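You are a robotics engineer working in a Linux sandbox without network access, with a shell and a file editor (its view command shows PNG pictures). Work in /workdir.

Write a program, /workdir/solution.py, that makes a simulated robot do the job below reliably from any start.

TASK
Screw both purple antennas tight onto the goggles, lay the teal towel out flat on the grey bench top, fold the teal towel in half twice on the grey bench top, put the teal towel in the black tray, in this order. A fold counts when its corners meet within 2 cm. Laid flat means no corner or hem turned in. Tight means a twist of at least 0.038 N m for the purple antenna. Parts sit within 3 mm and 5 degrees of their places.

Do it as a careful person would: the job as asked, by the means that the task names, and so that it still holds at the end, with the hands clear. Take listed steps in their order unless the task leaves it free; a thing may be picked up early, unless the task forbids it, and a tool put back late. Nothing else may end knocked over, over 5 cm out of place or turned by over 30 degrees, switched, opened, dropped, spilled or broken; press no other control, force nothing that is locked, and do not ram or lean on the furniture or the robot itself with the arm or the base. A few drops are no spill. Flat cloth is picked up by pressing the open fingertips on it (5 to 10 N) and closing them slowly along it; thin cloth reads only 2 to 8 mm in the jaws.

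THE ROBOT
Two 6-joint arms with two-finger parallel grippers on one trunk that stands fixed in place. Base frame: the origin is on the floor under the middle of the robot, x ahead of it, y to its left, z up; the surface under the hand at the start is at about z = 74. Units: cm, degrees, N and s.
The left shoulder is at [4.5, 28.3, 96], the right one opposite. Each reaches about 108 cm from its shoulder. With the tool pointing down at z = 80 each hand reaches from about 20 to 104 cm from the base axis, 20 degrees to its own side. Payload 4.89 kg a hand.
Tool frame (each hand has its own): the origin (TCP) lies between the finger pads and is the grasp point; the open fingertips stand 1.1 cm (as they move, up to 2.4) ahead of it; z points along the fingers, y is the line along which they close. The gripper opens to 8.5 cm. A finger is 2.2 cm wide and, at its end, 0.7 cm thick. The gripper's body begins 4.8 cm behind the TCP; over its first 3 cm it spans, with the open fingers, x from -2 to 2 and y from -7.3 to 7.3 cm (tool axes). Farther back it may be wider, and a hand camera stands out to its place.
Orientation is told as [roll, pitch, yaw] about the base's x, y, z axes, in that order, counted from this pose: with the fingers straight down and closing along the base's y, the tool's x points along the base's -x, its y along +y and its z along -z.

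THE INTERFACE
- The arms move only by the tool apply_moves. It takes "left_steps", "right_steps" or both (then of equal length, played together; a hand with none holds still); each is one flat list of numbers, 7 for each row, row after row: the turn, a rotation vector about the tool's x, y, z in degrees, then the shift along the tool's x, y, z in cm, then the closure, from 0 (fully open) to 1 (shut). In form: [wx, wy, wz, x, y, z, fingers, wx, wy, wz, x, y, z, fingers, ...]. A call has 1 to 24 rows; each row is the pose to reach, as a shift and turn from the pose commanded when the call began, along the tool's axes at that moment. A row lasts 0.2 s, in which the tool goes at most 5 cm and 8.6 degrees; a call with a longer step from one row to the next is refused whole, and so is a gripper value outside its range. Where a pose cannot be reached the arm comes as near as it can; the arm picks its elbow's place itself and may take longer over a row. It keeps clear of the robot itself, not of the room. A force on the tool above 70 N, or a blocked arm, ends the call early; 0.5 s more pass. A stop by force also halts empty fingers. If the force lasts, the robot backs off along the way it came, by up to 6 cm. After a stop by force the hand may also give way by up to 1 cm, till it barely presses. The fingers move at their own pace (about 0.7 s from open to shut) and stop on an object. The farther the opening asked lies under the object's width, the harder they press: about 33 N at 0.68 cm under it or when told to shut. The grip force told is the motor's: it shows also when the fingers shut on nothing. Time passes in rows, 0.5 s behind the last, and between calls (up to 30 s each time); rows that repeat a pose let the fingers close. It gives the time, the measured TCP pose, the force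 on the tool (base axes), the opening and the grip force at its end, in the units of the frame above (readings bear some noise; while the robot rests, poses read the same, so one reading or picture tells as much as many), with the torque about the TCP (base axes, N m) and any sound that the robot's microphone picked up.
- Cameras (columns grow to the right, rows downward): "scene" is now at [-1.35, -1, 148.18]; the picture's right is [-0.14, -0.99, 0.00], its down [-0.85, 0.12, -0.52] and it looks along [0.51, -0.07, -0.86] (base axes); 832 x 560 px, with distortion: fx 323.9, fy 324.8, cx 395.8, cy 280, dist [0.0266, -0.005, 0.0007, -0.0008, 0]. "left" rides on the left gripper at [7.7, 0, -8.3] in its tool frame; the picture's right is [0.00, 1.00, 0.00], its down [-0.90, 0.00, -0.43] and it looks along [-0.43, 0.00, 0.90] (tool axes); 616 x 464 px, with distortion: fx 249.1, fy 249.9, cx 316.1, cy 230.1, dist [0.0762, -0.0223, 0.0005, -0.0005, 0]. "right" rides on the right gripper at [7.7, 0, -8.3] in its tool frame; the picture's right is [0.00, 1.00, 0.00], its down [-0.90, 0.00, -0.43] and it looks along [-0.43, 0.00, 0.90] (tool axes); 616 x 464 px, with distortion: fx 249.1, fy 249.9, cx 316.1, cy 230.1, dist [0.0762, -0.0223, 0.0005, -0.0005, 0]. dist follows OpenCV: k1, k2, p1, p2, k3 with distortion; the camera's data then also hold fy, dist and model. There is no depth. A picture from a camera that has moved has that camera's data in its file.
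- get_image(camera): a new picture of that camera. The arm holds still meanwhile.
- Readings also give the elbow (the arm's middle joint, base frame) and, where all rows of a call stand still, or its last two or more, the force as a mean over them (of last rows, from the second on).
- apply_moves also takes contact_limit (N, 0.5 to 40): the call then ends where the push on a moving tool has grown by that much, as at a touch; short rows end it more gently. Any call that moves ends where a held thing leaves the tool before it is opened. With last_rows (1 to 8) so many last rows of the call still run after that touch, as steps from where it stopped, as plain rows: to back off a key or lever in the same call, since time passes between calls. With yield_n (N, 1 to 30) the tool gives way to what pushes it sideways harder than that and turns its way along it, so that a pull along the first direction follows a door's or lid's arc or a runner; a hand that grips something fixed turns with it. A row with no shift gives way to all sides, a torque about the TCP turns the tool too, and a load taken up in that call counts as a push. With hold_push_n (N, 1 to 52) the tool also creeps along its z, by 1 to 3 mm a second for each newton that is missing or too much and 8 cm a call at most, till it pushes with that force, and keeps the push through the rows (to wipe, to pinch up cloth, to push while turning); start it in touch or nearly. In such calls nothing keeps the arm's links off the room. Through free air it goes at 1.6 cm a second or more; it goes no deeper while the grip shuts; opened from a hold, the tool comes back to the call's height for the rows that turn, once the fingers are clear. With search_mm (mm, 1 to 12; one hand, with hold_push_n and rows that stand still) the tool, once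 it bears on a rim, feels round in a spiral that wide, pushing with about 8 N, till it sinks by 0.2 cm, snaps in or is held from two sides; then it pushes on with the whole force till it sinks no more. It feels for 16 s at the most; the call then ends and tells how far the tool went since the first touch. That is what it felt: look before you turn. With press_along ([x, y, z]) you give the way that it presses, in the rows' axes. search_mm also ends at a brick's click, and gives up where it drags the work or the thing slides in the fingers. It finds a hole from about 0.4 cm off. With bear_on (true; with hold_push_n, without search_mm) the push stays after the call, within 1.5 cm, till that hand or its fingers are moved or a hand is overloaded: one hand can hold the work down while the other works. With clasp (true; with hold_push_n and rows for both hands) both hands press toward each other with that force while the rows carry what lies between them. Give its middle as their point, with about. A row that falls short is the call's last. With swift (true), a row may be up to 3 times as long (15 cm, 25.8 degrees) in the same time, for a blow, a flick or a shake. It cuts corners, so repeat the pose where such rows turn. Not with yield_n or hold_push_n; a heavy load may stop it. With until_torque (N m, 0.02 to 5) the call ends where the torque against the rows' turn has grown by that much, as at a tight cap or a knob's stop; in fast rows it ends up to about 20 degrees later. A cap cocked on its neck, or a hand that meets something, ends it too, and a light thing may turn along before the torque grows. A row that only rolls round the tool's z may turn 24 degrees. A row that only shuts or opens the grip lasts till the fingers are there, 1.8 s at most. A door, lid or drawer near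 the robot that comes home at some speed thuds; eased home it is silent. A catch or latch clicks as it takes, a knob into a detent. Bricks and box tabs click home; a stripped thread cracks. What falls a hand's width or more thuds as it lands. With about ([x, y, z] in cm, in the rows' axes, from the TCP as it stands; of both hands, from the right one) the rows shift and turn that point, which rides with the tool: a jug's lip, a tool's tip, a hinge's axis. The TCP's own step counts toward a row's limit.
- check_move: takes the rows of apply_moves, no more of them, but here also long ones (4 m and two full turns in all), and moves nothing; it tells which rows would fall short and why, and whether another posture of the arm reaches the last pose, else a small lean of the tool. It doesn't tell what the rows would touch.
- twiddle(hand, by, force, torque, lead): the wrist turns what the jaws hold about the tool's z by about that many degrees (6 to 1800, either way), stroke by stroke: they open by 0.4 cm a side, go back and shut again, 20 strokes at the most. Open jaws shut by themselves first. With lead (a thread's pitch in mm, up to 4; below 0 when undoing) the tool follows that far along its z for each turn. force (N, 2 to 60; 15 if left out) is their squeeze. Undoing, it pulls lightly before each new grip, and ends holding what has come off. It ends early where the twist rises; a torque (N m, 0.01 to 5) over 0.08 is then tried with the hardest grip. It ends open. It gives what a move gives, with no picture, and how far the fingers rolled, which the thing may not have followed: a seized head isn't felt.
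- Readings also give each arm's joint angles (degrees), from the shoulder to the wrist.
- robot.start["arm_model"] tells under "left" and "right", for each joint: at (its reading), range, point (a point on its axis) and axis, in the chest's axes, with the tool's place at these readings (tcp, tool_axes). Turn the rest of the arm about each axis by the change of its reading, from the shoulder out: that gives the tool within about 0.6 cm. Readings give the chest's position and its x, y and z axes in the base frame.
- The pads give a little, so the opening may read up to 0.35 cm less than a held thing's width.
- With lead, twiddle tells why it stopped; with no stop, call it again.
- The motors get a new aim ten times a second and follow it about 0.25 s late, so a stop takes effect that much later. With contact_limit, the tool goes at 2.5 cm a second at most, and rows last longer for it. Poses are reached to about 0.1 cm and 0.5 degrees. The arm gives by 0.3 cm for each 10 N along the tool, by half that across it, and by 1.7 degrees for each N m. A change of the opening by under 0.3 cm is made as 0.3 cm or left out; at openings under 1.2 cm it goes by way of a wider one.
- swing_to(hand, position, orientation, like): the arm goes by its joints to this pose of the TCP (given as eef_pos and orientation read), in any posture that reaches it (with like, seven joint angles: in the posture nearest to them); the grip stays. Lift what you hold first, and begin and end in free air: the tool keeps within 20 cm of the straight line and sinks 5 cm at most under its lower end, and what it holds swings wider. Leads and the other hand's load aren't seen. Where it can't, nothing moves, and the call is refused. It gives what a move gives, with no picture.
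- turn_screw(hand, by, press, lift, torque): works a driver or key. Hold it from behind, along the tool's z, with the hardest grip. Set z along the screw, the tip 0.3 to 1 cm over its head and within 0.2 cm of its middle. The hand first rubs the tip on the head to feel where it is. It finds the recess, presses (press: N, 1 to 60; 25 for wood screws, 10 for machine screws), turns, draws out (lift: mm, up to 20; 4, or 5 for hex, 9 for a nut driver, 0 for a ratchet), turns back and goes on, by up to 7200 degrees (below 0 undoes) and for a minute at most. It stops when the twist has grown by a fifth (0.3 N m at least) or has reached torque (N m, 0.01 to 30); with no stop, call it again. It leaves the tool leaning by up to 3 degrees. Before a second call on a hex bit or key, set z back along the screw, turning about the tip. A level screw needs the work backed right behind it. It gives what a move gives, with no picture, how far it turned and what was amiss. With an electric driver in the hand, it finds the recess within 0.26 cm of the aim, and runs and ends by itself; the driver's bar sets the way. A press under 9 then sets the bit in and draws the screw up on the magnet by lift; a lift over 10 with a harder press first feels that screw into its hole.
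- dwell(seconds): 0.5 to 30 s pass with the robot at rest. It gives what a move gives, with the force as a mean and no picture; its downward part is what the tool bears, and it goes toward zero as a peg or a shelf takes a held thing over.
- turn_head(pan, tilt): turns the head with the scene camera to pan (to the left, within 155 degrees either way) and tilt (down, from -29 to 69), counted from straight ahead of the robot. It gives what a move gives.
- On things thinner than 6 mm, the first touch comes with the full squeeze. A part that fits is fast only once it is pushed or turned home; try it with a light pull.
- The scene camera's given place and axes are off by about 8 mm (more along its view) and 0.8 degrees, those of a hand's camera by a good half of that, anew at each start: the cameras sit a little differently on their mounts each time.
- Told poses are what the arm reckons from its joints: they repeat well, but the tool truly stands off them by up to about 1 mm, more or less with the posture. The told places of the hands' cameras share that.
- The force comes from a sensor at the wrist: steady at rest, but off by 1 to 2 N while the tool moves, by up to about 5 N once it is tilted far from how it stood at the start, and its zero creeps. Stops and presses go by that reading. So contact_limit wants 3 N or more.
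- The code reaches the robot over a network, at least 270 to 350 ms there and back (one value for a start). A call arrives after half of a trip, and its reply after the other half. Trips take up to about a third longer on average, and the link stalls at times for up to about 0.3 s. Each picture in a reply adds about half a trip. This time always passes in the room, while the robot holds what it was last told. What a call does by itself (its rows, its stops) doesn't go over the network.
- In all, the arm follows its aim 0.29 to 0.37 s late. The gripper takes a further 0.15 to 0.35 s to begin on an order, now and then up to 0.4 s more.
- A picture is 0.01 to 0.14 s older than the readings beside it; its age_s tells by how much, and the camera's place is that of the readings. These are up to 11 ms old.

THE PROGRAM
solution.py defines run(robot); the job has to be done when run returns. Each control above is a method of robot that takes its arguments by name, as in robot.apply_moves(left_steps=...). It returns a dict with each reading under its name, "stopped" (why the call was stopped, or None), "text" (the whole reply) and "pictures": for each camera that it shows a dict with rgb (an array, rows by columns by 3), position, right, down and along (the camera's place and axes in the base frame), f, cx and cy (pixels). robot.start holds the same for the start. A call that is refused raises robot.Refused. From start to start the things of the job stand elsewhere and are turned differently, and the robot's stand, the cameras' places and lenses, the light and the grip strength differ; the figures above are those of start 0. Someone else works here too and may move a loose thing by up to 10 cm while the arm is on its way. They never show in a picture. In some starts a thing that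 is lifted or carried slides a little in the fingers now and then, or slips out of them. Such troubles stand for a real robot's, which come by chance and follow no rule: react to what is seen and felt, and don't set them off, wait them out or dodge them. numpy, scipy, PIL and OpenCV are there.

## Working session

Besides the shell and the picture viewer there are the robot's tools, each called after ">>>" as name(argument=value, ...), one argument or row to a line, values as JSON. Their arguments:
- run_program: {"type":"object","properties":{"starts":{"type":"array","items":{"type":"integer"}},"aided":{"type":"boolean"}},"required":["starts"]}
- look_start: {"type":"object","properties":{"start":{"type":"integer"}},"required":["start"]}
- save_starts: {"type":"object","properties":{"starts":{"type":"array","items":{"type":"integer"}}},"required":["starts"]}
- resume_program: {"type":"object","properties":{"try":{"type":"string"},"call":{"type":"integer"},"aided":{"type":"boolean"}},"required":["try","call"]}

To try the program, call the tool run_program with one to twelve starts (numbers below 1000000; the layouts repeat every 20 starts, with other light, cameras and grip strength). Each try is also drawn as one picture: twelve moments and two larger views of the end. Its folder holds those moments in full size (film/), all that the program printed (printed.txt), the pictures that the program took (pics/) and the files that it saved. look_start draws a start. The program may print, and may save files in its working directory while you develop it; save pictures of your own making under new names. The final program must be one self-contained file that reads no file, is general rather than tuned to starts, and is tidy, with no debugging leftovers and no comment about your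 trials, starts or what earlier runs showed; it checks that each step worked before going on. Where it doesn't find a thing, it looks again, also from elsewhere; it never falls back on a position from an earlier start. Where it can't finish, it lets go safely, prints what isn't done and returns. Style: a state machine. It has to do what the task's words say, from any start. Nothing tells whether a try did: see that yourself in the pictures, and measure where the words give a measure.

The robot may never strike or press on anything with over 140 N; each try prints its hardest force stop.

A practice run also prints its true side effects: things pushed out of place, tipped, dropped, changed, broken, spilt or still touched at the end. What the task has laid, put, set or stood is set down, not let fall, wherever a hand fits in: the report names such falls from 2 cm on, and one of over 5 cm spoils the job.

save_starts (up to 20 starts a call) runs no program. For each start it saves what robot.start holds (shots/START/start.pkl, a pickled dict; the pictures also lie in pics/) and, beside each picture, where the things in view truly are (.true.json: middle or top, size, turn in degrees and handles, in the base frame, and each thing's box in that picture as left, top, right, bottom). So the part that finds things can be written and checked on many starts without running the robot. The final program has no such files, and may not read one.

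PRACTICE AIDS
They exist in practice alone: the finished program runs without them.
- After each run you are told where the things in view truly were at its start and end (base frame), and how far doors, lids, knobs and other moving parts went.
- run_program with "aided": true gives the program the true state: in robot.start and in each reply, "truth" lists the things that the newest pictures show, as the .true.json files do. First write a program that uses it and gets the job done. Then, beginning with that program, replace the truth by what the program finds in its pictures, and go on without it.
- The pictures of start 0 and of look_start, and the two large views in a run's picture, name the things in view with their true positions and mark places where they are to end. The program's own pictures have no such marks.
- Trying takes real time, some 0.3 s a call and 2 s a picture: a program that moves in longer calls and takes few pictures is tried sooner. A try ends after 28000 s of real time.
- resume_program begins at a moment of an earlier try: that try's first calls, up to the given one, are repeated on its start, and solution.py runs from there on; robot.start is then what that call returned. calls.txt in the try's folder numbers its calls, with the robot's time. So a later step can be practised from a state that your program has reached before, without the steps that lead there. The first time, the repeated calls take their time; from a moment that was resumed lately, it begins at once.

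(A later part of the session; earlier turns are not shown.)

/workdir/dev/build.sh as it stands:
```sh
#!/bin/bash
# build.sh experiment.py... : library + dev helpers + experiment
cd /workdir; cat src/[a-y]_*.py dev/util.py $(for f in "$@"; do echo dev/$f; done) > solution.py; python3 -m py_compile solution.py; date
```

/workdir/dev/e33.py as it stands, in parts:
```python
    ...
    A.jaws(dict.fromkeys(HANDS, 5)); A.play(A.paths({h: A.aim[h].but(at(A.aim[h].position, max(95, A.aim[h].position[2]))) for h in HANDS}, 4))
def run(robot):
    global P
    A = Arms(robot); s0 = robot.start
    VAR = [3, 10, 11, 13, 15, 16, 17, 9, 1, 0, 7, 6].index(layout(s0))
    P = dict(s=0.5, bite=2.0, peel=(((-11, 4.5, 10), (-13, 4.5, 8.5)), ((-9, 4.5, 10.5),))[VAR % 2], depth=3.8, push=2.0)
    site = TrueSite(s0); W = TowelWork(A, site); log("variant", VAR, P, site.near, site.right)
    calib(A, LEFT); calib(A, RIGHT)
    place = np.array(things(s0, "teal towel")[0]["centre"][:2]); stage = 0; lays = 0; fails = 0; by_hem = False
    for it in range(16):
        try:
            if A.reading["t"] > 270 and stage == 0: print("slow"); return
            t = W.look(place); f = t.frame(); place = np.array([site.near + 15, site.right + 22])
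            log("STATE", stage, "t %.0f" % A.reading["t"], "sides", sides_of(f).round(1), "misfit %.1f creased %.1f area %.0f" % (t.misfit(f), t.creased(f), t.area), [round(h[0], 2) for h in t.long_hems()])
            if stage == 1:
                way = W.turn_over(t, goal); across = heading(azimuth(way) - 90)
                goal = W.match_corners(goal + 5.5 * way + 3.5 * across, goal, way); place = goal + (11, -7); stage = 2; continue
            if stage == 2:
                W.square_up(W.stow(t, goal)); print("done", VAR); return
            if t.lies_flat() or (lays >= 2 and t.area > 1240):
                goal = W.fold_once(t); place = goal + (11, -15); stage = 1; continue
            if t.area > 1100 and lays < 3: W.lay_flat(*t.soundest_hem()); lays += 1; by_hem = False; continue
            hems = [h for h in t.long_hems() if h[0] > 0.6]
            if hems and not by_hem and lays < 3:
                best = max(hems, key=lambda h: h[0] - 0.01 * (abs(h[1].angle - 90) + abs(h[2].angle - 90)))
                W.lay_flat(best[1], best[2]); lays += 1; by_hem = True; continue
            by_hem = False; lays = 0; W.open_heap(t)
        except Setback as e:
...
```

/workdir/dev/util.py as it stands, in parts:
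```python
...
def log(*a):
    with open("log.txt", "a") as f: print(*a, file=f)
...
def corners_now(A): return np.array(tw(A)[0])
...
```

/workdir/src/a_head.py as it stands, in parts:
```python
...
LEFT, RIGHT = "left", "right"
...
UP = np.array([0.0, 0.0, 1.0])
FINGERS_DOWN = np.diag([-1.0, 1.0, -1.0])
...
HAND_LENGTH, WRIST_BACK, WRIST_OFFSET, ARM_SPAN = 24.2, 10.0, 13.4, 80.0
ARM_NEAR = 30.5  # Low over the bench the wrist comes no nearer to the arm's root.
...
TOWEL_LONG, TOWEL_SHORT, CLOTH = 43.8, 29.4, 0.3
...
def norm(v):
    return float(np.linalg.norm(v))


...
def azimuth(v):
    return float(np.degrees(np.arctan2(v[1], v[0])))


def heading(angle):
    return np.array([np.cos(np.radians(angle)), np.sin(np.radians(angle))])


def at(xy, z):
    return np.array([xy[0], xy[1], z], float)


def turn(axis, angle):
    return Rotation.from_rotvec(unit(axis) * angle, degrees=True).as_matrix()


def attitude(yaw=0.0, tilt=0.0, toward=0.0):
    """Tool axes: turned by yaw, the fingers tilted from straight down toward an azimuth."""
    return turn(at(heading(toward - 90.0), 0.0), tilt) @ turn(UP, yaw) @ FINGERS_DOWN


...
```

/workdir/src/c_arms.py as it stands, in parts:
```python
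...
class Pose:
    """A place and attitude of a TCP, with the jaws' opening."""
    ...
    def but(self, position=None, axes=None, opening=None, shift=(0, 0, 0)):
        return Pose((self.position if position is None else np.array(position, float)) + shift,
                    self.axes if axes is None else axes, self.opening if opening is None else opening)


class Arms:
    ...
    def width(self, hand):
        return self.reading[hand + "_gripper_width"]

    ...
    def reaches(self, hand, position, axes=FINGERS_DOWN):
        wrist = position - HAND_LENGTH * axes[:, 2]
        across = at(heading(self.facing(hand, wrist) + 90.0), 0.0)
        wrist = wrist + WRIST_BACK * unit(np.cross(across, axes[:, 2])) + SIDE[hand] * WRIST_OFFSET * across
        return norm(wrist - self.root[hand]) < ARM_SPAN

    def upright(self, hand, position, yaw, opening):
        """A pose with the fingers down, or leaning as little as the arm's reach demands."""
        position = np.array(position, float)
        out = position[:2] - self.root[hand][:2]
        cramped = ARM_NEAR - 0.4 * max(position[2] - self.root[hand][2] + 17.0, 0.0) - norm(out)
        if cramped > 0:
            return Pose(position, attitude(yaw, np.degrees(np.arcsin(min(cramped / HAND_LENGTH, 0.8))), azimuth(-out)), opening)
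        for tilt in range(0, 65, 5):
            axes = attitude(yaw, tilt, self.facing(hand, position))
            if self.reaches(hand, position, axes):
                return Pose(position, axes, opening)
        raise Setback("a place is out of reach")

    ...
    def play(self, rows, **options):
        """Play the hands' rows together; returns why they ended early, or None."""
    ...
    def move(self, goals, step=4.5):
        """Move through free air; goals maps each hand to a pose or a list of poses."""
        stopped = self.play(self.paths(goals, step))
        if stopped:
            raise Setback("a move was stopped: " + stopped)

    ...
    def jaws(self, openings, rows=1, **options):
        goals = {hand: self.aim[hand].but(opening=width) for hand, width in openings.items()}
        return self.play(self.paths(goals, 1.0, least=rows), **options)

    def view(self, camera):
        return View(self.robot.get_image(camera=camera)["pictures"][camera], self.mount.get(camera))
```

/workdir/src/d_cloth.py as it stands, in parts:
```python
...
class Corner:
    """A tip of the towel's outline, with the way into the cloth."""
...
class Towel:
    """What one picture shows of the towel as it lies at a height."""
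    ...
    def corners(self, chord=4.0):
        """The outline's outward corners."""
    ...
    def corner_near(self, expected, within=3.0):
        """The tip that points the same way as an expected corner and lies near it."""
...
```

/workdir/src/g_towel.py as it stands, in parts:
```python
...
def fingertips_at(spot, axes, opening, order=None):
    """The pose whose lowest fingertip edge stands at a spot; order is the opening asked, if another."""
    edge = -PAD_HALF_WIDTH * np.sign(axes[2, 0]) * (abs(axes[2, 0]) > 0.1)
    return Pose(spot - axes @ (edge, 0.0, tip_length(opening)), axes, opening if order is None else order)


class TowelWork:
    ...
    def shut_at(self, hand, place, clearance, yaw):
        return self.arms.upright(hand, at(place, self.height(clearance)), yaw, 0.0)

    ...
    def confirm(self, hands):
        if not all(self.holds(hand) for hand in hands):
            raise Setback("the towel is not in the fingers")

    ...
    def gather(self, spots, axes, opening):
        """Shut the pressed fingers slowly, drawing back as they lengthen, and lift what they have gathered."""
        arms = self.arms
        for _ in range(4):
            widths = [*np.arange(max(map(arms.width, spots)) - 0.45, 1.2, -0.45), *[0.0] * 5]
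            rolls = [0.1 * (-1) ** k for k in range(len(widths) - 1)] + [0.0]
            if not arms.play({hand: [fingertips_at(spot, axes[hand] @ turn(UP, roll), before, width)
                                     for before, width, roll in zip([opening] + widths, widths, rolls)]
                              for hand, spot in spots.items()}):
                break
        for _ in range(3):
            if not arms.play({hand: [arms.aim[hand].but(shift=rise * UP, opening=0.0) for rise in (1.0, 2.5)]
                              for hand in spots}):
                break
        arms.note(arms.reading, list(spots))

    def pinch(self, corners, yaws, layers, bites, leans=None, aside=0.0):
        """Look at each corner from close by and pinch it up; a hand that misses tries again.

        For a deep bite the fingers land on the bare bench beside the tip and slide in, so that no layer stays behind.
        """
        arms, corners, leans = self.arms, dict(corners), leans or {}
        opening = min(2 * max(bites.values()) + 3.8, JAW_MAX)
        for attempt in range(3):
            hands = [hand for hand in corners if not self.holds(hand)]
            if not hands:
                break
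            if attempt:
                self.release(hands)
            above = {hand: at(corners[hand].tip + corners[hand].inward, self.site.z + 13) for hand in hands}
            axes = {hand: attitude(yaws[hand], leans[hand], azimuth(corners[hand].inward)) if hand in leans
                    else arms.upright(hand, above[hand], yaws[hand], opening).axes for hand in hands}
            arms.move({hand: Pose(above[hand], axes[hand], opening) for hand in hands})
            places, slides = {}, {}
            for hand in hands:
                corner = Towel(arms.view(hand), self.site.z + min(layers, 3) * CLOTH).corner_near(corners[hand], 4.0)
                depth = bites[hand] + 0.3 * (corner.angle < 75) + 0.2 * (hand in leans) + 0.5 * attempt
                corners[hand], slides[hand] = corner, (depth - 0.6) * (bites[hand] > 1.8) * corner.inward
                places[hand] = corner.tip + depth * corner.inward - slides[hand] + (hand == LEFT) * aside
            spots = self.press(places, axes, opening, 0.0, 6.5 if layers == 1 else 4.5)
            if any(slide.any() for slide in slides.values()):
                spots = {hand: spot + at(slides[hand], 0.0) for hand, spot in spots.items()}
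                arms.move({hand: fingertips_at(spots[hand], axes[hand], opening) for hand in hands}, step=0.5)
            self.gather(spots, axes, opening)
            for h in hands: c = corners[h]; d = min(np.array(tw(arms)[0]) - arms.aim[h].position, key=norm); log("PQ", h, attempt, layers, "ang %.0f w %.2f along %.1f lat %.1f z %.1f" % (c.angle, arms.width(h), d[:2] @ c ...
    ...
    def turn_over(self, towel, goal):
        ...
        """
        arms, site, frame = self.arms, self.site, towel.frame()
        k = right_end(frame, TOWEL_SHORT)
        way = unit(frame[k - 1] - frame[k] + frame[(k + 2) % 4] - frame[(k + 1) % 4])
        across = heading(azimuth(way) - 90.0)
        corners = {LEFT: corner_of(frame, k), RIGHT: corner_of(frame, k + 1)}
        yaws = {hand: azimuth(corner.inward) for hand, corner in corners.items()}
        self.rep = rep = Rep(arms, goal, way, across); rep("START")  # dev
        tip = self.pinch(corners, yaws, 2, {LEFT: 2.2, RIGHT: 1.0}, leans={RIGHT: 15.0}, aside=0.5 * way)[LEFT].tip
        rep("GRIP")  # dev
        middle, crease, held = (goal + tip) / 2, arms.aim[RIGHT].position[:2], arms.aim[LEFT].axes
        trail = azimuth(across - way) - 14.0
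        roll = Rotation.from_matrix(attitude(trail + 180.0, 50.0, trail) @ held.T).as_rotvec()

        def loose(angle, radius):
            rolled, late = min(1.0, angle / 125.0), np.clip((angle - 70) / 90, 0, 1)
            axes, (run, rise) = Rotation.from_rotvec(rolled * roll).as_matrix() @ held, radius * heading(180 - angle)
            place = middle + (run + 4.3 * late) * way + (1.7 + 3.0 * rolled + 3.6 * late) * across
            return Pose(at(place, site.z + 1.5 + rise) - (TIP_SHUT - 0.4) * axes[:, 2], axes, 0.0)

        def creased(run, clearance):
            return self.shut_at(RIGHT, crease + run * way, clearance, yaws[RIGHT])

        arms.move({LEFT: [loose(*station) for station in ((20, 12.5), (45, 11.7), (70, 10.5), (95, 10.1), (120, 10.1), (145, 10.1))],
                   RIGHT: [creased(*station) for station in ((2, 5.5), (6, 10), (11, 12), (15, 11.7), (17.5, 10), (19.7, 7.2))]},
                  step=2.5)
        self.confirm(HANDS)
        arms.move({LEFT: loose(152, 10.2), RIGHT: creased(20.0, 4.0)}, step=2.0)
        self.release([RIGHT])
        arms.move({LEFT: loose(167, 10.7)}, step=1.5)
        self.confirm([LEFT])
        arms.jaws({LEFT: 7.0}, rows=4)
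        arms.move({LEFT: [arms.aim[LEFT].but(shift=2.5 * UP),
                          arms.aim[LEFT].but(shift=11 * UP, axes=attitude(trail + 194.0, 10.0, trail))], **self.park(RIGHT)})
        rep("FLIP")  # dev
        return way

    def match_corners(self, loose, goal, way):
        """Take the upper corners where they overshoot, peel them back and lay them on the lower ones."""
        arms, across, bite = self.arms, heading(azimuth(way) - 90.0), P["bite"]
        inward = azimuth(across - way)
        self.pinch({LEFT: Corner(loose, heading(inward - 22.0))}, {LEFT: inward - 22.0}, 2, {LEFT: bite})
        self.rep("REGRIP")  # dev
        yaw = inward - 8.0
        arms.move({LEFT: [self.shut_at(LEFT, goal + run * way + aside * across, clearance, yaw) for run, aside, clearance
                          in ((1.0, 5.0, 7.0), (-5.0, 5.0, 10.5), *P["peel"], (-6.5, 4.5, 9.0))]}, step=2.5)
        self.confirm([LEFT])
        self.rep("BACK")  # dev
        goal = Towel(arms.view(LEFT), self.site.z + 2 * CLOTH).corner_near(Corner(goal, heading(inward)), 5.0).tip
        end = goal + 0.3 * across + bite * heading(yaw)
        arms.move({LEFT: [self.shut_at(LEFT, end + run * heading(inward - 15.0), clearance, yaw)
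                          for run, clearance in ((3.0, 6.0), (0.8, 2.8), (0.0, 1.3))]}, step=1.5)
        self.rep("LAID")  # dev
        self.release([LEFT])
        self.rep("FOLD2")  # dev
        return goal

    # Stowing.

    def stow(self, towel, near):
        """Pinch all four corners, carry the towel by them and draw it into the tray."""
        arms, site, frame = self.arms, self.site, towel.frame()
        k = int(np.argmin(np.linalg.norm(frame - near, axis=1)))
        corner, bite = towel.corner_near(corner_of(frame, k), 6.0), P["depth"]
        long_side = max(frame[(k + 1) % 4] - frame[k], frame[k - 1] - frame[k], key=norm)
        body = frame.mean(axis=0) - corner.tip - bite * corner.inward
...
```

```bash
cd /workdir; python3 - <<'E'
s=open('src/g_towel.py').read()
s=s.replace('''            if not arms.play({hand: [fingertips_at(spot, axes[hand] @ turn(UP, roll), before, width)
''','''            if not arms.play({hand: [fingertips_at(spot + 0.22 * (width == 0) * UP, axes[hand] @ turn(UP, roll), before, width)
''')
s=s.replace('''            axes = {hand: attitude(yaws[hand], leans[hand], azimuth(corners[hand].inward)) if hand in leans
                    else arms.upright(hand, above[hand], yaws[hand], opening).axes for hand in hands}
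''','''            axes = {hand: self.pinch_axes(hand, corners[hand], yaws[hand], leans.get(hand, 0)) for hand in hands}
''')
s=s.replace('''    def pinch(self, corners''','''    def pinch_axes(self, hand, corner, yaw, lean):
        """Tool axes with both fingertips level, leaning by this much or by as little more as the arm needs."""
        low, high = (at(corner.tip + corner.inward, self.site.z + rise) for rise in (2.0, 13.0))
        for more in sorted(range(-30, 31, 5), key=abs):
            axes = attitude(yaw, lean + more, yaw if heading(yaw) @ corner.inward > 0 else yaw + 180.0)
            if self.arms.reaches(hand, high, axes) and self.arms.cramped(hand, low, axes) <= 0:
                return axes
        return self.arms.upright(hand, low if self.arms.cramped(hand, low) > 0 else high, yaw, 0.0).axes

    def pinch(self, corners''')
s=s.replace("0.2 * (hand in leans) + 0.5 * attempt","0.2 * (axes[hand][2, 2] > -0.98) + 0.5 * attempt")
s=s.replace("{LEFT: 2.2, RIGHT: 1.0}, leans={RIGHT: 15.0}, aside=0.5 * way","{LEFT: 1.6, RIGHT: 1.0}, leans={RIGHT: 15.0}, aside=0.6 * way")
s=s.replace("(1.7 + 3.0 * rolled","(1.25 + 3.0 * rolled")
s=s.replace("((20, 12.5), (45, 11.7), (70, 10.5), (95, 10.1), (120, 10.1), (145, 10.1))","((20, 13.0), (45, 12.2), (70, 11.0), (95, 10.6), (120, 10.6), (145, 10.6))")
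s=s.replace("loose(152, 10.2), RIGHT: creased(20.0, 4.0)","loose(152, 10.7), RIGHT: creased(20.0, 4.0)").replace("loose(167, 10.7)","loose(167, 11.2)")
old=s[s.index('        yaw = inward - 8.0'):s.index('    # Stowing.')]
new='''        return self.lay_corners(goal, way, bite)

    def lay_corners(self, goal, way, bite):
        arms, across = self.arms, heading(azimuth(way) - 90.0)
        inward = azimuth(across - way)
        yaw = inward - 8.0
        peel = ((-3.0, 5.0, 9.5), (-4.5, 5.0, 10.0)) if P["v"] != 1 else ((-5.0, 5.0, 10.5), (-10.5, 4.0, 10.5), (-12, 3.5, 9.5), (-6.5, 3.5, 9.5))
        arms.move({LEFT: [self.shut_at(LEFT, goal + run * way + aside * across, clearance, yaw) for run, aside, clearance
                          in ((2.0, 4.5, 7.0), *peel)]}, step=2.5)
        self.confirm([LEFT])
        goal = Towel(arms.view(LEFT), self.site.z + 2 * CLOTH).corner_near(Corner(goal, heading(inward)), 5.0).tip
        end = goal + 0.3 * across + bite * heading(yaw)
        arms.move({LEFT: [self.shut_at(LEFT, end + run * heading(inward - 15.0), clearance, yaw)
                          for run, clearance in ((3.5, 6.5), (1.0, 3.0), (0.0, 1.3))]}, step=1.5)
        if P["v"] == 2:
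            axes = attitude(azimuth(way) + 90.0, 35.0, azimuth(way))
            spot = lambda run, h: fingertips_at(at(goal + run * way + 4.5 * across, self.site.z + h), axes, 0.0)
            arms.move({RIGHT: [spot(-22, 16), spot(-10, 7)]})
            arms.move({RIGHT: [spot(-9, 2.3), spot(-12.5, 2.0), spot(-15, 2.0), spot(-17, 7)]}, step=1.0); arms.move({RIGHT: spot(-24, 16)})
        self.rep("LAID")  # dev
        arms.jaws({LEFT: 6.0}, rows=4); arms.move({LEFT: arms.aim[LEFT].but(shift=12 * UP)})
        self.rep("FOLD2 v%d" % P["v"]); arms.view(LEFT)  # dev
        return goal

'''
s=s.replace(old,new)
open('src/g_towel.py','w').write(s)
s=open('src/c_arms.py').read()
old=s[s.index('    def upright('):s.index('        for tilt in range(0, 65, 5):')]
new='''    def cramped(self, hand, position, axes=FINGERS_DOWN):
        """By how much the wrist would stand too near the arm's root."""
        out = position - HAND_LENGTH * axes[:, 2] - self.root[hand]
        return ARM_NEAR - 0.4 * max(out[2] - 7.0, 0.0) - norm(out[:2])

    def upright(self, hand, position, yaw, opening):
        """A pose with the fingers down, or leaning as little as the arm's reach demands."""
        position = np.array(position, float)
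        cramped = self.cramped(hand, position)
        if cramped > 0:
            tilt = np.degrees(np.arcsin(min(cramped / HAND_LENGTH, 0.8)))
            return Pose(position, attitude(yaw, tilt, azimuth(self.root[hand] - position)), opening)
'''
s=s.replace(old,new)
open('src/c_arms.py','w').write(s)
e=open('dev/e33.py').read()
e=e.replace('''def run(robot):''','''def again(W, goal, way, h):
    A = W.arms; across = heading(azimuth(way) - 90); inward = azimuth(across - way); c = corners_now(A)
    tip = c[W.rep.order[2:], :2].mean(axis=0); axes = {LEFT: attitude(inward - 8)}; spot = at(tip + 1.6 * heading(inward - 8), 74 + h)
    A.move({LEFT: [fingertips_at(spot + 9 * UP, axes[LEFT], 7.0), fingertips_at(spot, axes[LEFT], 7.0)]}, step=3.0)
    W.gather({LEFT: spot}, axes, 7.0); W.rep("AGAIN"); log("   w", A.width(LEFT)); W.confirm([LEFT])
    A.move({LEFT: [W.shut_at(LEFT, goal + 2 * way + 5 * across, 4.0, inward - 20), W.shut_at(LEFT, goal + 4.2 * way + 4.7 * across, 2.5, inward - 22)]}, step=2.0); W.rep("OVER")
    return W.lay_corners(goal, way, 1.6)
def run(robot):''')
old=e[e.index('    P = dict('):e.index('    site = TrueSite')]
e=e.replace(old,'    P = dict(s=0.7, bite=1.5, v=VAR % 3, depth=3.8, push=2.0)\n')
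e=e.replace('''goal, way); place = goal + (11, -7); stage = 2; continue''','''goal, way); place = goal + (11, -7); stage = 2
                for k in range(3):
                    P["v"] = (P["v"] + 1) % 3; goal = again(W, goal, way, (1.0, 1.3)[VAR // 6])
                print("done"); return''')
e=e.replace("> 270 and","> 230 and")
open('dev/e34.py','w').write(e)
E
dev/build.sh e34.py
```

```text
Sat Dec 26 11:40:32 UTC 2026
```

>>> run_program(
  starts=[3,10,11,13,15,16,17,9,1,0,7,6],
  aided=true,
)

```text
start 3: the program ran to its end; ended at 379 s after 175 calls; force stops 0; side effects: none; picture: runs/045_start3/film.png
truly, at the start (base frame, cm): video goggles middle [45.1, -24.2, 76.6], turned 64.0 degrees; purple antenna middle [64.5, -30.9, 74.8], turned -63.0 degrees; purple antenna middle [68.3, -25.8, 74.8], turned 150.0 degrees; teal towel middle [61.2, -1.1, 76.6], its own corners [[60.4, 1.2, 74.3], [52.7, -9.6, 74.7], [68.4, -9.6, 74.8], [55.0, 10.9, 76.0]], 23% lying open; grey bench top top [64.9, 16.0, 74.0], turned -90.0 degrees; black tray top [48.9, -51.8, 74.4], turned -90.0 degrees; antenna holder middle [58.9, -29.0, 74.9], turned -90.0 degrees; black tray middle [48.9, -51.8, 75.7], turned -90.0 degrees
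truly, at the end (base frame, cm): video goggles middle [45.1, -24.2, 76.6], turned 64.0 degrees; purple antenna middle [64.5, -30.9, 74.8], turned -63.0 degrees; purple antenna middle [68.3, -25.8, 74.8], turned 150.0 degrees; teal towel middle [56.5, 29.7, 75.7], its own corners [[44.0, 32.3, 76.7], [45.6, 34.3, 74.5], [45.9, 33.8, 75.0], [45.9, 32.3, 75.6]], 26% lying open; grey bench top top [64.9, 16.0, 74.0], turned -90.0 degrees; black tray top [48.9, -51.8, 74.4], turned -90.0 degrees; antenna holder middle [58.9, -29.0, 74.9], turned -90.0 degrees
done

start 10: the program ran to its end; ended at 322 s after 145 calls; force stops 1, the hardest at 70 N; side effects: pit towel is still touched; picture: runs/045_start10/film.png
truly, at the start (base frame, cm): video goggles middle [47.6, -18.3, 76.6], turned -73.0 degrees; purple antenna middle [70.5, -28.8, 74.8], turned 92.0 degrees; purple antenna middle [62.9, -32.0, 74.8], turned -2.0 degrees; teal towel middle [59.3, 8.0, 76.6], its own corners [[56.9, 11.1, 74.3], [52.6, -2.2, 74.7], [64.9, 13.5, 74.4], [52.4, 19.3, 74.3]], 25% lying open; grey bench top top [69.9, 21.0, 74.0], turned -90.0 degrees; black tray top [53.9, -46.8, 74.4], turned -90.0 degrees; antenna holder middle [63.9, -24.0, 74.9], turned -90.0 degrees; black tray middle [53.9, -46.8, 75.7], turned -90.0 degrees
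truly, at the end (base frame, cm): video goggles middle [47.6, -18.3, 76.6], turned -73.0 degrees; purple antenna middle [70.5, -28.8, 74.8], turned 92.0 degrees; purple antenna middle [62.9, -32.0, 74.8], turned -2.0 degrees; teal towel middle [56.1, 25.8, 82.0], its own corners [[45.2, 34.6, 84.8], [51.2, 28.4, 80.3], [47.8, 29.0, 81.7], [55.4, 22.9, 87.8]], 15% lying open; grey bench top top [69.9, 21.0, 74.0], turned -90.0 degrees; black tray top [53.9, -46.8, 74.4], turned -90.0 degrees; antenna holder middle [63.9, -24.0, 74.9], turned -90.0 degrees
setback 2 a corner of the towel is not where it wa

start 11: the program ran to its end; ended at 320 s after 154 calls; force stops 0; side effects: pit towel is still touched; picture: runs/045_start11/film.png
truly, at the start (base frame, cm): video goggles middle [46.4, -28.5, 76.6], turned -39.0 degrees; purple antenna middle [67.4, -41.8, 74.8], turned 39.0 degrees; purple antenna middle [60.3, -33.3, 74.8], turned 178.0 degrees; teal towel middle [56.3, -2.4, 76.4], its own corners [[55.4, 1.5, 74.3], [49.9, -11.6, 74.5], [63.7, -10.6, 77.6], [49.2, 11.2, 74.3]], 25% lying open; grey bench top top [69.9, 11.0, 74.0], turned -90.0 degrees; black tray top [53.9, -56.8, 74.4], turned -90.0 degrees; antenna holder middle [63.9, -34.0, 74.9], turned -90.0 degrees; black tray middle [53.9, -56.8, 75.7], turned -90.0 degrees
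truly, at the end (base frame, cm): video goggles middle [46.4, -28.5, 76.6], turned -39.0 degrees; purple antenna middle [67.4, -41.8, 74.8], turned 39.0 degrees; purple antenna middle [60.3, -33.3, 74.8], turned 178.0 degrees; teal towel middle [59.8, 23.8, 78.2], its own corners [[53.7, 27.2, 86.4], [53.2, 27.0, 82.9], [54.6, 26.2, 84.2], [53.1, 28.1, 83.7]], 18% lying open; grey bench top top [69.9, 11.0, 74.0], turned -90.0 degrees
setback 2 a corner of the towel is not where it wa

start 13: the program ran to its end; ended at 243 s after 114 calls; force stops 0; side effects: pit towel is still touched; picture: runs/045_start13/film.png
truly, at the start (base frame, cm): video goggles middle [43.9, -18.8, 76.6], turned 122.0 degrees; purple antenna middle [66.5, -29.8, 74.8], turned 18.0 degrees; purple antenna middle [67.0, -21.3, 74.8], turned 93.0 degrees; teal towel middle [55.8, 8.0, 76.5], its own corners [[54.5, 11.2, 74.3], [48.4, -1.1, 74.6], [63.2, -0.5, 75.5], [49.0, 21.0, 74.3]], 25% lying open; grey bench top top [64.9, 21.0, 74.0], turned -90.0 degrees; black tray top [48.9, -46.8, 74.4], turned -90.0 degrees; antenna holder middle [58.9, -24.0, 74.9], turned -90.0 degrees; black tray middle [48.9, -46.8, 75.7], turned -90.0 degrees
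truly, at the end (base frame, cm): video goggles middle [43.9, -18.8, 76.6], turned 122.0 degrees; purple antenna middle [66.5, -29.8, 74.8], turned 18.0 degrees; purple antenna middle [67.0, -21.3, 74.8], turned 93.0 degrees; teal towel middle [56.4, 27.3, 76.8], its own corners [[47.5, 37.9, 74.3], [46.5, 33.7, 75.2], [46.3, 32.7, 74.5], [55.6, 15.5, 78.8]], 25% lying open; grey bench top top [64.9, 21.0, 74.0], turned -90.0 degrees; black tray top [48.9, -46.8, 74.4], turned -90.0 degrees; black tray middle [48.9, -46.8, 75.7], turned -90.0 degrees; antenna holder middle [58.9, -24.0, 74.9], turned -90.0 degrees
setback 2 a corner of the towel is not where it wa

start 15: the program ran to its end; ended at 301 s after 139 calls; force stops 0; side effects: pit towel is still touched; picture: runs/045_start15/film.png
truly, at the start (base frame, cm): video goggles middle [31.9, -14.1, 76.6], turned 59.0 degrees; purple antenna middle [37.7, -31.7, 74.8], turned -1.0 degrees; purple antenna middle [30.6, -32.5, 74.8], turned 91.0 degrees; teal towel middle [50.1, 7.8, 76.4], its own corners [[48.9, 10.1, 74.3], [41.2, -0.4, 74.9], [56.9, -1.1, 77.0], [43.2, 17.7, 74.3]], 25% lying open; grey bench top top [54.9, 21.0, 74.0], turned -90.0 degrees; black tray top [38.9, -46.8, 74.4], turned -90.0 degrees; antenna holder middle [48.9, -24.0, 74.9], turned -90.0 degrees; black tray middle [38.9, -46.8, 75.7], turned -90.0 degrees
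truly, at the end (base frame, cm): video goggles middle [31.9, -14.1, 76.6], turned 59.0 degrees; purple antenna middle [37.7, -31.7, 74.8], turned -1.0 degrees; purple antenna middle [30.6, -32.5, 74.8], turned 91.0 degrees; teal towel middle [62.3, 33.2, 79.8], its own corners [[57.3, 38.5, 84.5], [58.8, 37.7, 83.9], [57.5, 38.3, 85.8], [57.9, 38.6, 84.3]], 17% lying open; grey bench top top [54.9, 21.0, 74.0], turned -90.0 degrees; antenna holder middle [48.9, -24.0, 74.9], turned -90.0 degrees
setback 2 a corner of the towel is not where it wa

start 16: the program ran to its end; ended at 303 s after 147 calls; force stops 1, the hardest at 70 N; side effects: none; picture: runs/045_start16/film.png
truly, at the start (base frame, cm): video goggles middle [39.0, -25.7, 76.6], turned 105.0 degrees; purple antenna middle [56.0, -24.4, 74.8], turned -120.0 degrees; purple antenna middle [48.7, -41.6, 74.8], turned 94.0 degrees; teal towel middle [45.8, -9.3, 76.7], its own corners [[45.2, -7.4, 74.3], [36.9, -17.2, 74.8], [54.7, -9.9, 76.0], [40.6, 4.2, 74.3]], 23% lying open; grey bench top top [59.9, 11.0, 74.0], turned -90.0 degrees; black tray top [43.9, -56.8, 74.4], turned -90.0 degrees; black tray middle [43.9, -56.8, 75.7], turned -90.0 degrees; antenna holder middle [53.9, -34.0, 74.9], turned -90.0 degrees
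truly, at the end (base frame, cm): video goggles middle [39.0, -25.7, 76.6], turned 105.0 degrees; purple antenna middle [56.0, -24.4, 74.8], turned -120.0 degrees; purple antenna middle [48.7, -41.6, 74.8], turned 94.0 degrees; teal towel middle [61.9, 24.7, 75.5], its own corners [[53.8, 33.2, 75.5], [56.0, 29.7, 75.5], [53.0, 32.2, 74.3], [53.8, 30.8, 75.3]], 26% lying open; grey bench top top [59.9, 11.0, 74.0], turned -90.0 degrees; antenna holder middle [53.9, -34.0, 74.9], turned -90.0 degrees
done

start 17: the program ran to its end; ended at 239 s after 112 calls; force stops 1, the hardest at 70 N; side effects: none; picture: runs/045_start17/film.png
truly, at the start (base frame, cm): video goggles middle [35.4, -25.6, 76.6], turned 1.0 degrees; purple antenna middle [46.6, -14.6, 74.8], turned 60.0 degrees; purple antenna middle [57.6, -21.0, 74.8], turned 7.0 degrees; teal towel middle [53.0, -1.1, 76.6], its own corners [[52.4, 1.2, 74.3], [44.0, -9.0, 74.7], [60.8, -0.2, 75.3], [49.3, 14.2, 74.3]], 25% lying open; grey bench top top [59.9, 21.0, 74.0], turned -90.0 degrees; black tray top [43.9, -46.8, 74.4], turned -90.0 degrees; antenna holder middle [53.9, -24.0, 74.9], turned -90.0 degrees; black tray middle [43.9, -46.8, 75.7], turned -90.0 degrees
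truly, at the end (base frame, cm): video goggles middle [35.4, -25.6, 76.6], turned 1.0 degrees; purple antenna middle [46.6, -14.6, 74.8], turned 60.0 degrees; purple antenna middle [57.6, -21.0, 74.8], turned 7.0 degrees; teal towel middle [45.3, 15.2, 74.6], its own corners [[37.2, -10.2, 75.5], [60.4, 5.9, 74.3], [38.0, 41.6, 74.3], [60.6, 22.8, 74.3]], 60% lying open; grey bench top top [59.9, 21.0, 74.0], turned -90.0 degrees; black tray top [43.9, -46.8, 74.4], turned -90.0 degrees; antenna holder middle [53.9, -24.0, 74.9], turned -90.0 degrees; black tray middle [43.9, -46.8, 75.7], turned -90.0 degrees; folded orange t-shirt middle [44.3, 83.2, 77.1], turned -89.0 degrees; folded orange t-shirt middle [45.2, 83.7, 75.0], turned -91.0 degrees
slow

start 9: the program ran to its end; ended at 241 s after 112 calls; force stops 0; side effects: none; picture: runs/045_start9/film.png
truly, at the start (base frame, cm): video goggles middle [41.3, -12.8, 76.6], turned 125.0 degrees; purple antenna middle [65.5, -11.7, 74.8], turned -101.0 degrees; purple antenna middle [65.2, -23.1, 74.8], turned -47.0 degrees; teal towel middle [59.8, 7.8, 76.5], its own corners [[59.6, 10.8, 74.3], [50.8, 0.2, 74.6], [67.2, 10.9, 75.0], [56.1, 22.1, 74.3]], 24% lying open; grey bench top top [64.9, 26.0, 74.0], turned -90.0 degrees; black tray top [48.9, -41.8, 74.4], turned -90.0 degrees; antenna holder middle [58.9, -19.0, 74.9], turned -90.0 degrees; black tray middle [48.9, -41.8, 75.7], turned -90.0 degrees
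truly, at the end (base frame, cm): video goggles middle [41.3, -12.8, 76.6], turned 125.0 degrees; purple antenna middle [65.5, -11.7, 74.8], turned -101.0 degrees; purple antenna middle [65.2, -23.1, 74.8], turned -47.0 degrees; teal towel middle [52.3, 26.6, 74.4], its own corners [[68.0, 6.0, 76.3], [42.5, 9.2, 74.3], [37.3, 48.1, 74.3], [66.6, 48.0, 74.3]], 95% lying open; grey bench top top [64.9, 26.0, 74.0], turned -90.0 degrees; antenna holder middle [58.9, -19.0, 74.9], turned -90.0 degrees; orange club t-shirt middle [82.8, 87.0, 77.5], its own corners (two of the hem, then the upper outer ends) [[74.7, 87.4, 74.2], [82.3, 89.3, 74.1], [84.4, 77.2, 74.1], [76.7, 94.3, 74.3]], the middle of its top edge [91.9, 81.7, 74.2], 17% lying open
slow

start 1: the program ran to its end; ended at 388 s after 177 calls; force stops 0; side effects: none; picture: runs/045_start1/film.png
truly, at the start (base frame, cm): video goggles middle [41.7, -35.2, 76.6], turned 88.0 degrees; purple antenna middle [50.4, -43.4, 74.8], turned 168.0 degrees; purple antenna middle [33.3, -27.5, 74.8], turned -95.0 degrees; teal towel middle [51.1, -10.5, 76.5], its own corners [[49.5, -8.0, 74.3], [43.7, -19.6, 74.9], [57.8, -6.9, 74.3], [43.0, 0.7, 74.3]], 24% lying open; grey bench top top [59.9, 11.0, 74.0], turned -90.0 degrees; black tray top [43.9, -56.8, 74.4], turned -90.0 degrees; antenna holder middle [53.9, -34.0, 74.9], turned -90.0 degrees; black tray middle [43.9, -56.8, 75.7], turned -90.0 degrees
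truly, at the end (base frame, cm): video goggles middle [41.7, -35.2, 76.6], turned 88.0 degrees; purple antenna middle [50.4, -43.4, 74.8], turned 168.0 degrees; purple antenna middle [33.3, -27.5, 74.8], turned -95.0 degrees; teal towel middle [58.7, 29.6, 75.7], its own corners [[49.2, 37.4, 77.3], [50.4, 38.2, 74.6], [51.2, 36.6, 74.9], [52.2, 38.8, 75.6]], 24% lying open; grey bench top top [59.9, 11.0, 74.0], turned -90.0 degrees; folded orange t-shirt middle [44.3, 73.2, 77.1], turned -89.0 degrees; folded orange t-shirt middle [45.2, 73.7, 75.0], turned -91.0 degrees
done

start 0: the program ran to its end; ended at 254 s after 125 calls; force stops 0; side effects: none; picture: runs/045_start0/film.png
truly, at the start (base frame, cm): video goggles middle [31.5, -10.3, 76.6], turned 123.0 degrees; purple antenna middle [56.8, -22.8, 74.8], turned 45.0 degrees; purple antenna middle [51.7, -28.4, 74.8], turned 152.0 degrees; teal towel middle [47.5, 4.2, 76.1], its own corners [[45.8, 6.1, 74.3], [38.9, -5.5, 74.7], [64.9, 5.4, 74.3], [40.1, 15.3, 75.2]], 32% lying open; grey bench top top [54.9, 26.0, 74.0], turned -90.0 degrees; black tray top [38.9, -41.8, 74.4], turned -90.0 degrees; antenna holder middle [48.9, -19.0, 74.9], turned -90.0 degrees; black tray middle [38.9, -41.8, 75.7], turned -90.0 degrees
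truly, at the end (base frame, cm): video goggles middle [31.5, -10.3, 76.6], turned 123.0 degrees; purple antenna middle [56.8, -22.8, 74.8], turned 45.0 degrees; purple antenna middle [51.7, -28.4, 74.8], turned 152.0 degrees; teal towel middle [53.1, 29.7, 74.3], its own corners [[66.6, 51.5, 74.3], [37.7, 50.8, 74.3], [38.0, 8.1, 74.7], [67.0, 7.9, 74.5]], 98% lying open; grey bench top top [54.9, 26.0, 74.0], turned -90.0 degrees; black tray top [38.9, -41.8, 74.4], turned -90.0 degrees; antenna holder middle [48.9, -19.0, 74.9], turned -90.0 degrees; folded orange t-shirt middle [39.4, 88.2, 77.1], turned -89.0 degrees; folded orange t-shirt middle [40.2, 88.7, 75.0], turned -91.0 degrees
slow

start 7: the program ran to its end; ended at 307 s after 140 calls; force stops 0; side effects: none; picture: runs/045_start7/film.png
truly, at the start (base frame, cm): video goggles middle [40.3, -16.4, 76.6], turned -66.0 degrees; purple antenna middle [61.2, -15.4, 74.8], turned -148.0 degrees; purple antenna middle [63.6, -30.1, 74.8], turned 36.0 degrees; teal towel middle [56.4, -2.0, 76.4], its own corners [[54.9, 0.9, 74.3], [48.9, -10.9, 75.0], [63.9, -0.2, 74.3], [48.6, 9.6, 74.3]], 24% lying open; grey bench top top [64.9, 21.0, 74.0], turned -90.0 degrees; black tray top [48.9, -46.8, 74.4], turned -90.0 degrees; antenna holder middle [58.9, -24.0, 74.9], turned -90.0 degrees; black tray middle [48.9, -46.8, 75.7], turned -90.0 degrees
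truly, at the end (base frame, cm): video goggles middle [40.3, -16.4, 76.6], turned -66.0 degrees; purple antenna middle [61.2, -15.4, 74.8], turned -148.0 degrees; purple antenna middle [63.6, -30.1, 74.8], turned 36.0 degrees; teal towel middle [61.2, 23.8, 75.7], its own corners [[51.9, 30.8, 75.8], [51.4, 31.0, 74.8], [50.9, 29.7, 74.3], [52.1, 30.7, 76.6]], 24% lying open; grey bench top top [64.9, 21.0, 74.0], turned -90.0 degrees; black tray top [48.9, -46.8, 74.4], turned -90.0 degrees; antenna holder middle [58.9, -24.0, 74.9], turned -90.0 degrees
done

start 6: the program ran to its end; ended at 373 s after 174 calls; force stops 0; side effects: none; picture: runs/045_start6/film.png
truly, at the start (base frame, cm): video goggles middle [35.1, -13.2, 76.6], turned -1.0 degrees; purple antenna middle [56.4, -17.9, 74.8], turned -121.0 degrees; purple antenna middle [54.5, -13.9, 74.8], turned -132.0 degrees; teal towel middle [47.1, 2.4, 76.3], its own corners [[46.2, 4.3, 74.3], [39.3, -5.7, 74.6], [57.4, -4.8, 77.1], [40.4, 15.1, 74.3]], 24% lying open; grey bench top top [54.9, 26.0, 74.0], turned -90.0 degrees; black tray top [38.9, -41.8, 74.4], turned -90.0 degrees; antenna holder middle [48.9, -19.0, 74.9], turned -90.0 degrees; black tray middle [38.9, -41.8, 75.7], turned -90.0 degrees
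truly, at the end (base frame, cm): video goggles middle [35.1, -13.2, 76.6], turned -1.0 degrees; purple antenna middle [56.4, -17.9, 74.8], turned -121.0 degrees; purple antenna middle [54.5, -13.9, 74.8], turned -132.0 degrees; teal towel middle [57.4, 29.0, 75.6], its own corners [[48.4, 36.1, 76.1], [49.7, 38.0, 74.5], [50.3, 37.1, 75.0], [49.6, 37.5, 75.0]], 25% lying open; grey bench top top [54.9, 26.0, 74.0], turned -90.0 degrees; black tray top [38.9, -41.8, 74.4], turned -90.0 degrees; antenna holder middle [48.9, -19.0, 74.9], turned -90.0 degrees
done
```

```bash
cd /workdir; for s in 3 10 11 13 15 16 17 9 1 0 7 6; do echo "== $s"; grep -E "^(FLIP|FOLD2|AGAIN|SETB)" runs/045_start$s/log.txt | sed -E 's/ \(0\.[0-9]+, [0-9.]+\) F.*//' | cut -c1-130; done
```

```text
== 3
FLIP C(-0.3 0.1 0.8) D(1.6 1.3 1.9) B(4.9 3.7 0.5) A(5.6 4.1 1.1) max 7.1
FOLD2 v0 C(-0.3 0.1 0.7) D(2.1 1.9 1.4) B(-0.8 0.4 2.7) A(-0.8 -0.0 4.6) max 3.5
AGAIN C(-2.4 -2.0 0.8) D(0.0 -0.8 1.4) B(-1.0 0.0 5.7) A(-0.6 -0.1 7.4) max 2.7
FOLD2 v1 C(-1.9 -1.9 0.5) D(0.4 -0.8 0.7) B(-1.6 -2.0 1.6) A(-2.3 -3.7 3.6) max 4.0
AGAIN C(-3.8 -3.8 0.9) D(-1.7 -3.1 2.6) B(-2.4 -2.6 5.7) A(-2.1 -2.8 8.0) max 2.2
FOLD2 v2 C(-2.7 -4.0 0.5) D(-3.3 -3.7 1.0) B(-4.4 -4.0 1.6) A(-4.5 -5.5 4.2) max 2.4
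AGAIN C(-5.0 -5.8 1.0) D(-4.4 -4.8 4.3) B(-4.9 -4.5 5.4) A(-4.2 -4.7 8.0) max 1.3
FOLD2 v0 C(-4.2 -5.9 0.5) D(-4.6 -5.6 1.0) B(-6.1 -5.4 1.6) A(-6.3 -7.3 2.8) max 2.6
== 10
FLIP C(-0.2 0.1 0.3) D(0.6 0.3 0.8) B(8.4 3.1 0.8) A(6.2 4.1 1.4) max 9.0
FOLD2 v1 C(0.1 0.3 0.3) D(0.9 0.5 0.9) B(0.0 0.3 1.9) A(-10.0 8.1 3.5) max 13.3
AGAIN C(0.0 -0.4 0.5) D(-0.2 -0.2 2.1) B(-1.7 -1.3 5.8) A(-10.9 8.7 5.7) max 14.3
FOLD2 v2 C(0.5 -3.6 0.3) D(-0.7 0.1 0.9) B(1.7 -7.5 0.3) A(-9.9 0.8 4.1) max 14.2
AGAIN C(-1.9 -6.1 0.5) D(-2.6 -2.4 0.9) B(1.3 -9.7 3.5) A(-9.7 0.6 7.6) max 15.1
SETBACK a corner of the towel is not where it was t 320.2 [52.63, 27.21, 86.48] [0.3, 0.1, -52.0] F [-0.1, -0.1, 0.1] w 1.40 gf 33
== 11
FLIP C(-0.4 -0.1 0.3) D(0.3 0.1 1.1) B(7.3 3.7 0.3) A(5.8 3.5 1.2) max 8.6
FOLD2 v2 C(-0.3 -0.1 0.3) D(0.4 0.1 1.0) B(2.8 -0.2 0.5) A(0.8 0.0 3.0) max 3.1
AGAIN C(-0.7 -0.5 0.7) D(0.5 0.7 4.3) B(2.2 -0.7 4.1) A(0.5 0.6 7.2) max 2.9
FOLD2 v0 C(-0.3 -0.6 0.3) D(-2.2 0.0 0.9) B(0.8 0.1 0.7) A(-1.5 -0.6 2.2) max 3.0
AGAIN C(-1.0 -0.6 3.0) D(-1.8 0.7 4.3) B(0.1 -0.8 3.8) A(-0.8 -0.2 6.6) max 2.4
SETBACK a corner of the towel is not where it was t 318.8 [54.53, 26.37, 85.94] [-0.2, -0.2, -53.1] F [0.1, -0.8, 0.4] w 0.59 gf 2
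== 13
FLIP C(-1.4 -0.0 0.5) D(-0.4 0.2 1.1) B(7.8 6.5 1.2) A(-21.1 12.4 0.3) max 29.5
FOLD2 v0 C(-0.8 0.6 0.5) D(0.1 0.7 1.2) B(-1.7 0.2 4.5) A(-21.6 12.7 0.3) max 24.8
AGAIN C(-1.5 -0.0 0.5) D(-0.6 0.1 1.2) B(-3.6 -1.2 4.0) A(-22.4 9.0 0.3) max 23.5
SETBACK a corner of the towel is not where it was t 241.9 [53.65, 23.89, 85.88] [-0.1, -0.2, -47.2] F [0.9, -0.8, -0.9] w 0.48 gf 
== 15
SETBACK a corner of the towel is not where it was t 52.3 [54.98, 18.36, 87.05] [0.0, 0.0, 58.3] F [0.1, 0.2, 0.3] w 5.45 gf 0.0  t
FLIP C(-0.5 -0.0 0.3) D(1.0 0.2 2.8) B(2.9 3.5 0.3) A(6.4 3.5 0.6) max 7.8
FOLD2 v1 C(-0.5 -0.0 0.3) D(0.3 -0.9 1.9) B(3.0 3.1 0.3) A(0.4 1.2 1.9) max 4.8
AGAIN C(0.9 1.5 0.6) D(2.2 1.1 2.9) B(2.1 2.4 2.7) A(1.5 2.0 4.8) max 1.5
FOLD2 v2 C(3.3 1.4 0.3) D(3.0 0.3 1.3) B(3.6 4.4 0.3) A(3.0 1.6 2.8) max 4.2
AGAIN C(4.2 2.6 3.9) D(4.2 2.0 4.1) B(3.4 3.6 3.5) A(3.9 2.2 5.4) max 1.7
SETBACK a corner of the towel is not where it was t 299.9 [59.2, 36.36, 86.5] [0.2, -0.3, -58.4] F [0.3, 0.3, 0.0] w 0.97 gf 22.9 
== 16
FLIP C(-0.3 0.5 0.3) D(0.6 1.0 0.6) B(6.0 3.1 1.0) A(5.1 5.4 2.0) max 7.3
FOLD2 v2 C(-1.0 0.5 0.3) D(0.0 0.9 0.6) B(1.8 1.3 1.1) A(2.3 2.0 3.1) max 3.7
AGAIN C(-0.3 1.2 0.3) D(0.8 2.7 2.7) B(1.8 2.0 5.9) A(1.5 2.4 7.7) max 2.3
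FOLD2 v0 C(1.2 1.2 0.3) D(0.2 2.3 0.9) B(2.6 3.0 0.3) A(3.4 1.9 4.2) max 3.3
AGAIN C(1.2 1.2 0.3) D(1.2 3.9 4.1) B(2.3 3.3 3.5) A(2.8 2.6 8.0) max 2.6
FOLD2 v1 C(1.1 1.2 0.3) D(-2.0 1.8 1.5) B(1.2 1.9 0.8) A(-0.7 -0.8 1.9) max 3.3
AGAIN C(1.4 1.7 0.3) D(-2.1 2.4 4.6) B(0.5 0.6 4.0) A(-0.7 1.0 4.0) max 3.5
FOLD2 v2 C(2.1 1.7 0.3) D(-0.8 4.4 1.5) B(2.9 2.7 1.5) A(0.6 2.4 1.3) max 4.1
== 17
SETBACK a move was stopped: stopped in row 12 (left hand): the held thing left the tool; the commanded pose is now the measured on
== 9
== 1
FLIP C(-0.2 -0.3 0.3) D(-0.2 -0.3 0.9) B(7.4 5.1 1.0) A(6.1 4.6 1.7) max 9.3
FOLD2 v2 C(-0.4 0.0 0.3) D(-0.4 0.0 0.9) B(1.6 0.3 1.3) A(0.9 -0.0 2.6) max 2.0
AGAIN C(-0.6 -0.0 0.8) D(0.1 0.6 3.6) B(1.2 0.3 4.9) A(1.3 0.3 7.3) max 2.0
FOLD2 v0 C(-0.5 -0.1 0.4) D(1.4 1.5 0.5) B(-1.3 -0.2 1.0) A(-0.8 -0.5 3.8) max 3.2
AGAIN C(-1.4 -1.1 0.7) D(-0.5 -0.8 3.6) B(-2.2 0.5 6.2) A(-1.2 -0.2 8.4) max 2.1
FOLD2 v1 C(2.2 -0.2 0.3) D(2.1 1.2 0.9) B(1.7 -0.3 1.6) A(0.6 -2.2 3.7) max 3.7
AGAIN C(1.3 -1.4 0.8) D(0.3 -0.9 3.6) B(1.0 -1.4 5.3) A(1.2 -1.6 7.7) max 1.2
FOLD2 v2 C(2.7 -1.1 0.6) D(1.1 -0.2 0.9) B(3.4 0.6 1.5) A(1.8 -2.3 3.3) max 3.3
== 0
SETBACK a move was stopped: stopped in row 6 (right hand): the held thing left the tool; the commanded pose is now the measured on
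SETBACK a move was stopped: stopped in row 11 (right hand): the held thing left the tool; the commanded pose is now the measured o
== 7
FLIP C(-0.8 0.2 0.3) D(0.3 0.8 0.7) B(5.8 3.8 0.6) A(5.3 4.7 1.4) max 7.7
FOLD2 v1 C(-0.8 0.3 0.3) D(0.4 0.7 0.8) B(-1.7 -0.4 1.2) A(-1.2 0.3 3.5) max 2.4
AGAIN C(-1.1 -0.1 0.3) D(0.1 0.4 0.9) B(-1.8 -0.1 4.7) A(-1.8 0.3 6.7) max 2.0
FOLD2 v2 C(-1.0 -0.1 0.3) D(0.1 0.4 0.8) B(-1.9 -0.4 1.9) A(-1.3 0.2 3.5) max 2.2
AGAIN C(-1.2 -0.3 0.3) D(-0.0 0.2 0.9) B(-1.8 -0.2 5.1) A(-1.8 0.3 6.4) max 1.8
FOLD2 v0 C(-1.1 -0.3 0.3) D(0.1 0.3 0.8) B(-0.3 0.2 1.5) A(0.4 1.0 2.6) max 1.9
AGAIN C(-1.1 -0.3 0.3) D(0.1 0.4 0.9) B(-0.1 0.6 5.0) A(0.0 0.8 5.9) max 1.5
FOLD2 v1 C(-1.1 -0.3 0.3) D(0.1 0.4 0.8) B(-0.1 0.8 1.8) A(-0.2 1.0 2.6) max 1.6
== 6
FLIP C(-0.0 0.1 0.3) D(0.8 0.6 1.3) B(6.0 4.4 0.7) A(5.7 4.8 1.4) max 7.4
FOLD2 v2 C(-0.0 0.0 0.3) D(0.9 0.5 1.2) B(-0.8 0.0 2.3) A(-1.3 0.6 3.2) max 2.2
AGAIN C(-1.4 -1.4 0.4) D(-0.5 -0.9 1.4) B(-1.5 0.5 7.0) A(-2.3 1.3 7.4) max 2.8
FOLD2 v0 C(-0.7 -1.0 0.3) D(0.2 -0.4 1.2) B(-1.5 -2.2 2.3) A(-1.2 -0.5 2.9) max 2.5
AGAIN C(-2.4 -2.9 0.7) D(-1.7 -1.0 4.6) B(-1.3 -1.6 5.6) A(-1.9 -0.8 7.0) max 2.2
FOLD2 v1 C(0.5 -2.4 0.7) D(-2.0 -3.5 1.0) B(-1.2 -2.8 1.0) A(-2.2 -2.6 2.0) max 2.7
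AGAIN C(0.5 -2.3 0.7) D(-1.6 -3.1 3.6) B(-1.2 -3.0 4.5) A(-2.0 -2.7 6.1) max 2.5
FOLD2 v2 C(4.2 -0.9 0.5) D(3.3 -0.3 1.0) B(3.7 -1.0 1.0) A(2.3 -2.2 2.1) max 2.3
```

```bash
cd /workdir; cat dev/crop.py; ls runs/045_start7/pics | tail -20; grep -n "get_image" runs/045_start7/calls.txt | tail -12; ls runs/044_start16/pics | tail -5
```

```text
import cv2,numpy as np,sys,os
# crop.py out cols size files... : crops round the teal blob
out,cols,sz=sys.argv[1],int(sys.argv[2]),int(sys.argv[3]); ims=[]
for f in sys.argv[4:]:
    im=cv2.imread(f); b,g,r=[im[...,k].astype(int) for k in range(3)]; m=(g-r>30)&(b-r>25)
    if m.sum()>100:
        ys,xs=np.nonzero(m); x0,x1,y0,y1=*np.percentile(xs,[.2,99.8]),*np.percentile(ys,[.2,99.8]); h=int(max(x1-x0,y1-y0)/2+12)
        im=cv2.getRectSubPix(im,(2*h,2*h),((x0+x1)/2,(y0+y1)/2))
    im=cv2.resize(im,(sz,sz),interpolation=cv2.INTER_CUBIC)
    cv2.putText(im,(f.split("_start")[-1].split("/")[0]+":" if "_start" in f else "")+os.path.basename(f)[:-4],(3,14),0,0.5,(0,255,255),1); ims.append(im)
while len(ims)%cols: ims.append(ims[0]*0)
cv2.imwrite(out,np.vstack([np.hstack(ims[i:i+cols]) for i in range(0,len(ims),cols)]))
103_right.json
103_right.png
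122_left.json
122_left.png
131_left.json
131_left.png
135_left.json
135_left.png
142_left.json
142_left.png
152_left.json
152_left.png
158_left.json
158_left.png
163_left.json
163_left.png
170_left.json
170_left.png
174_left.json
174_left.png
76:76 160.7 s get_image
78:78 166.1 s get_image
79:79 166.7 s get_image
95:95 207.0 s get_image
102:102 221.8 s get_image
106:106 229.4 s get_image
112:112 242.4 s get_image
120:120 264.1 s get_image
126:126 277.4 s get_image
130:130 285.0 s get_image
136:136 299.1 s get_image
140:140 306.7 s get_image
144_right.png
161_right.json
161_right.png
169_right.json
169_right.png
```

```bash
cd /workdir; P=runs/045_start7/pics; python3 dev/crop.py v/a.png 4 400 $P/122_left.png $P/131_left.png $P/135_left.png $P/142_left.png $P/152_left.png $P/174_left.png runs/044_start16/pics/161_right.png runs/044_start16/pics/169_right.png
```

```text
(no output)
```

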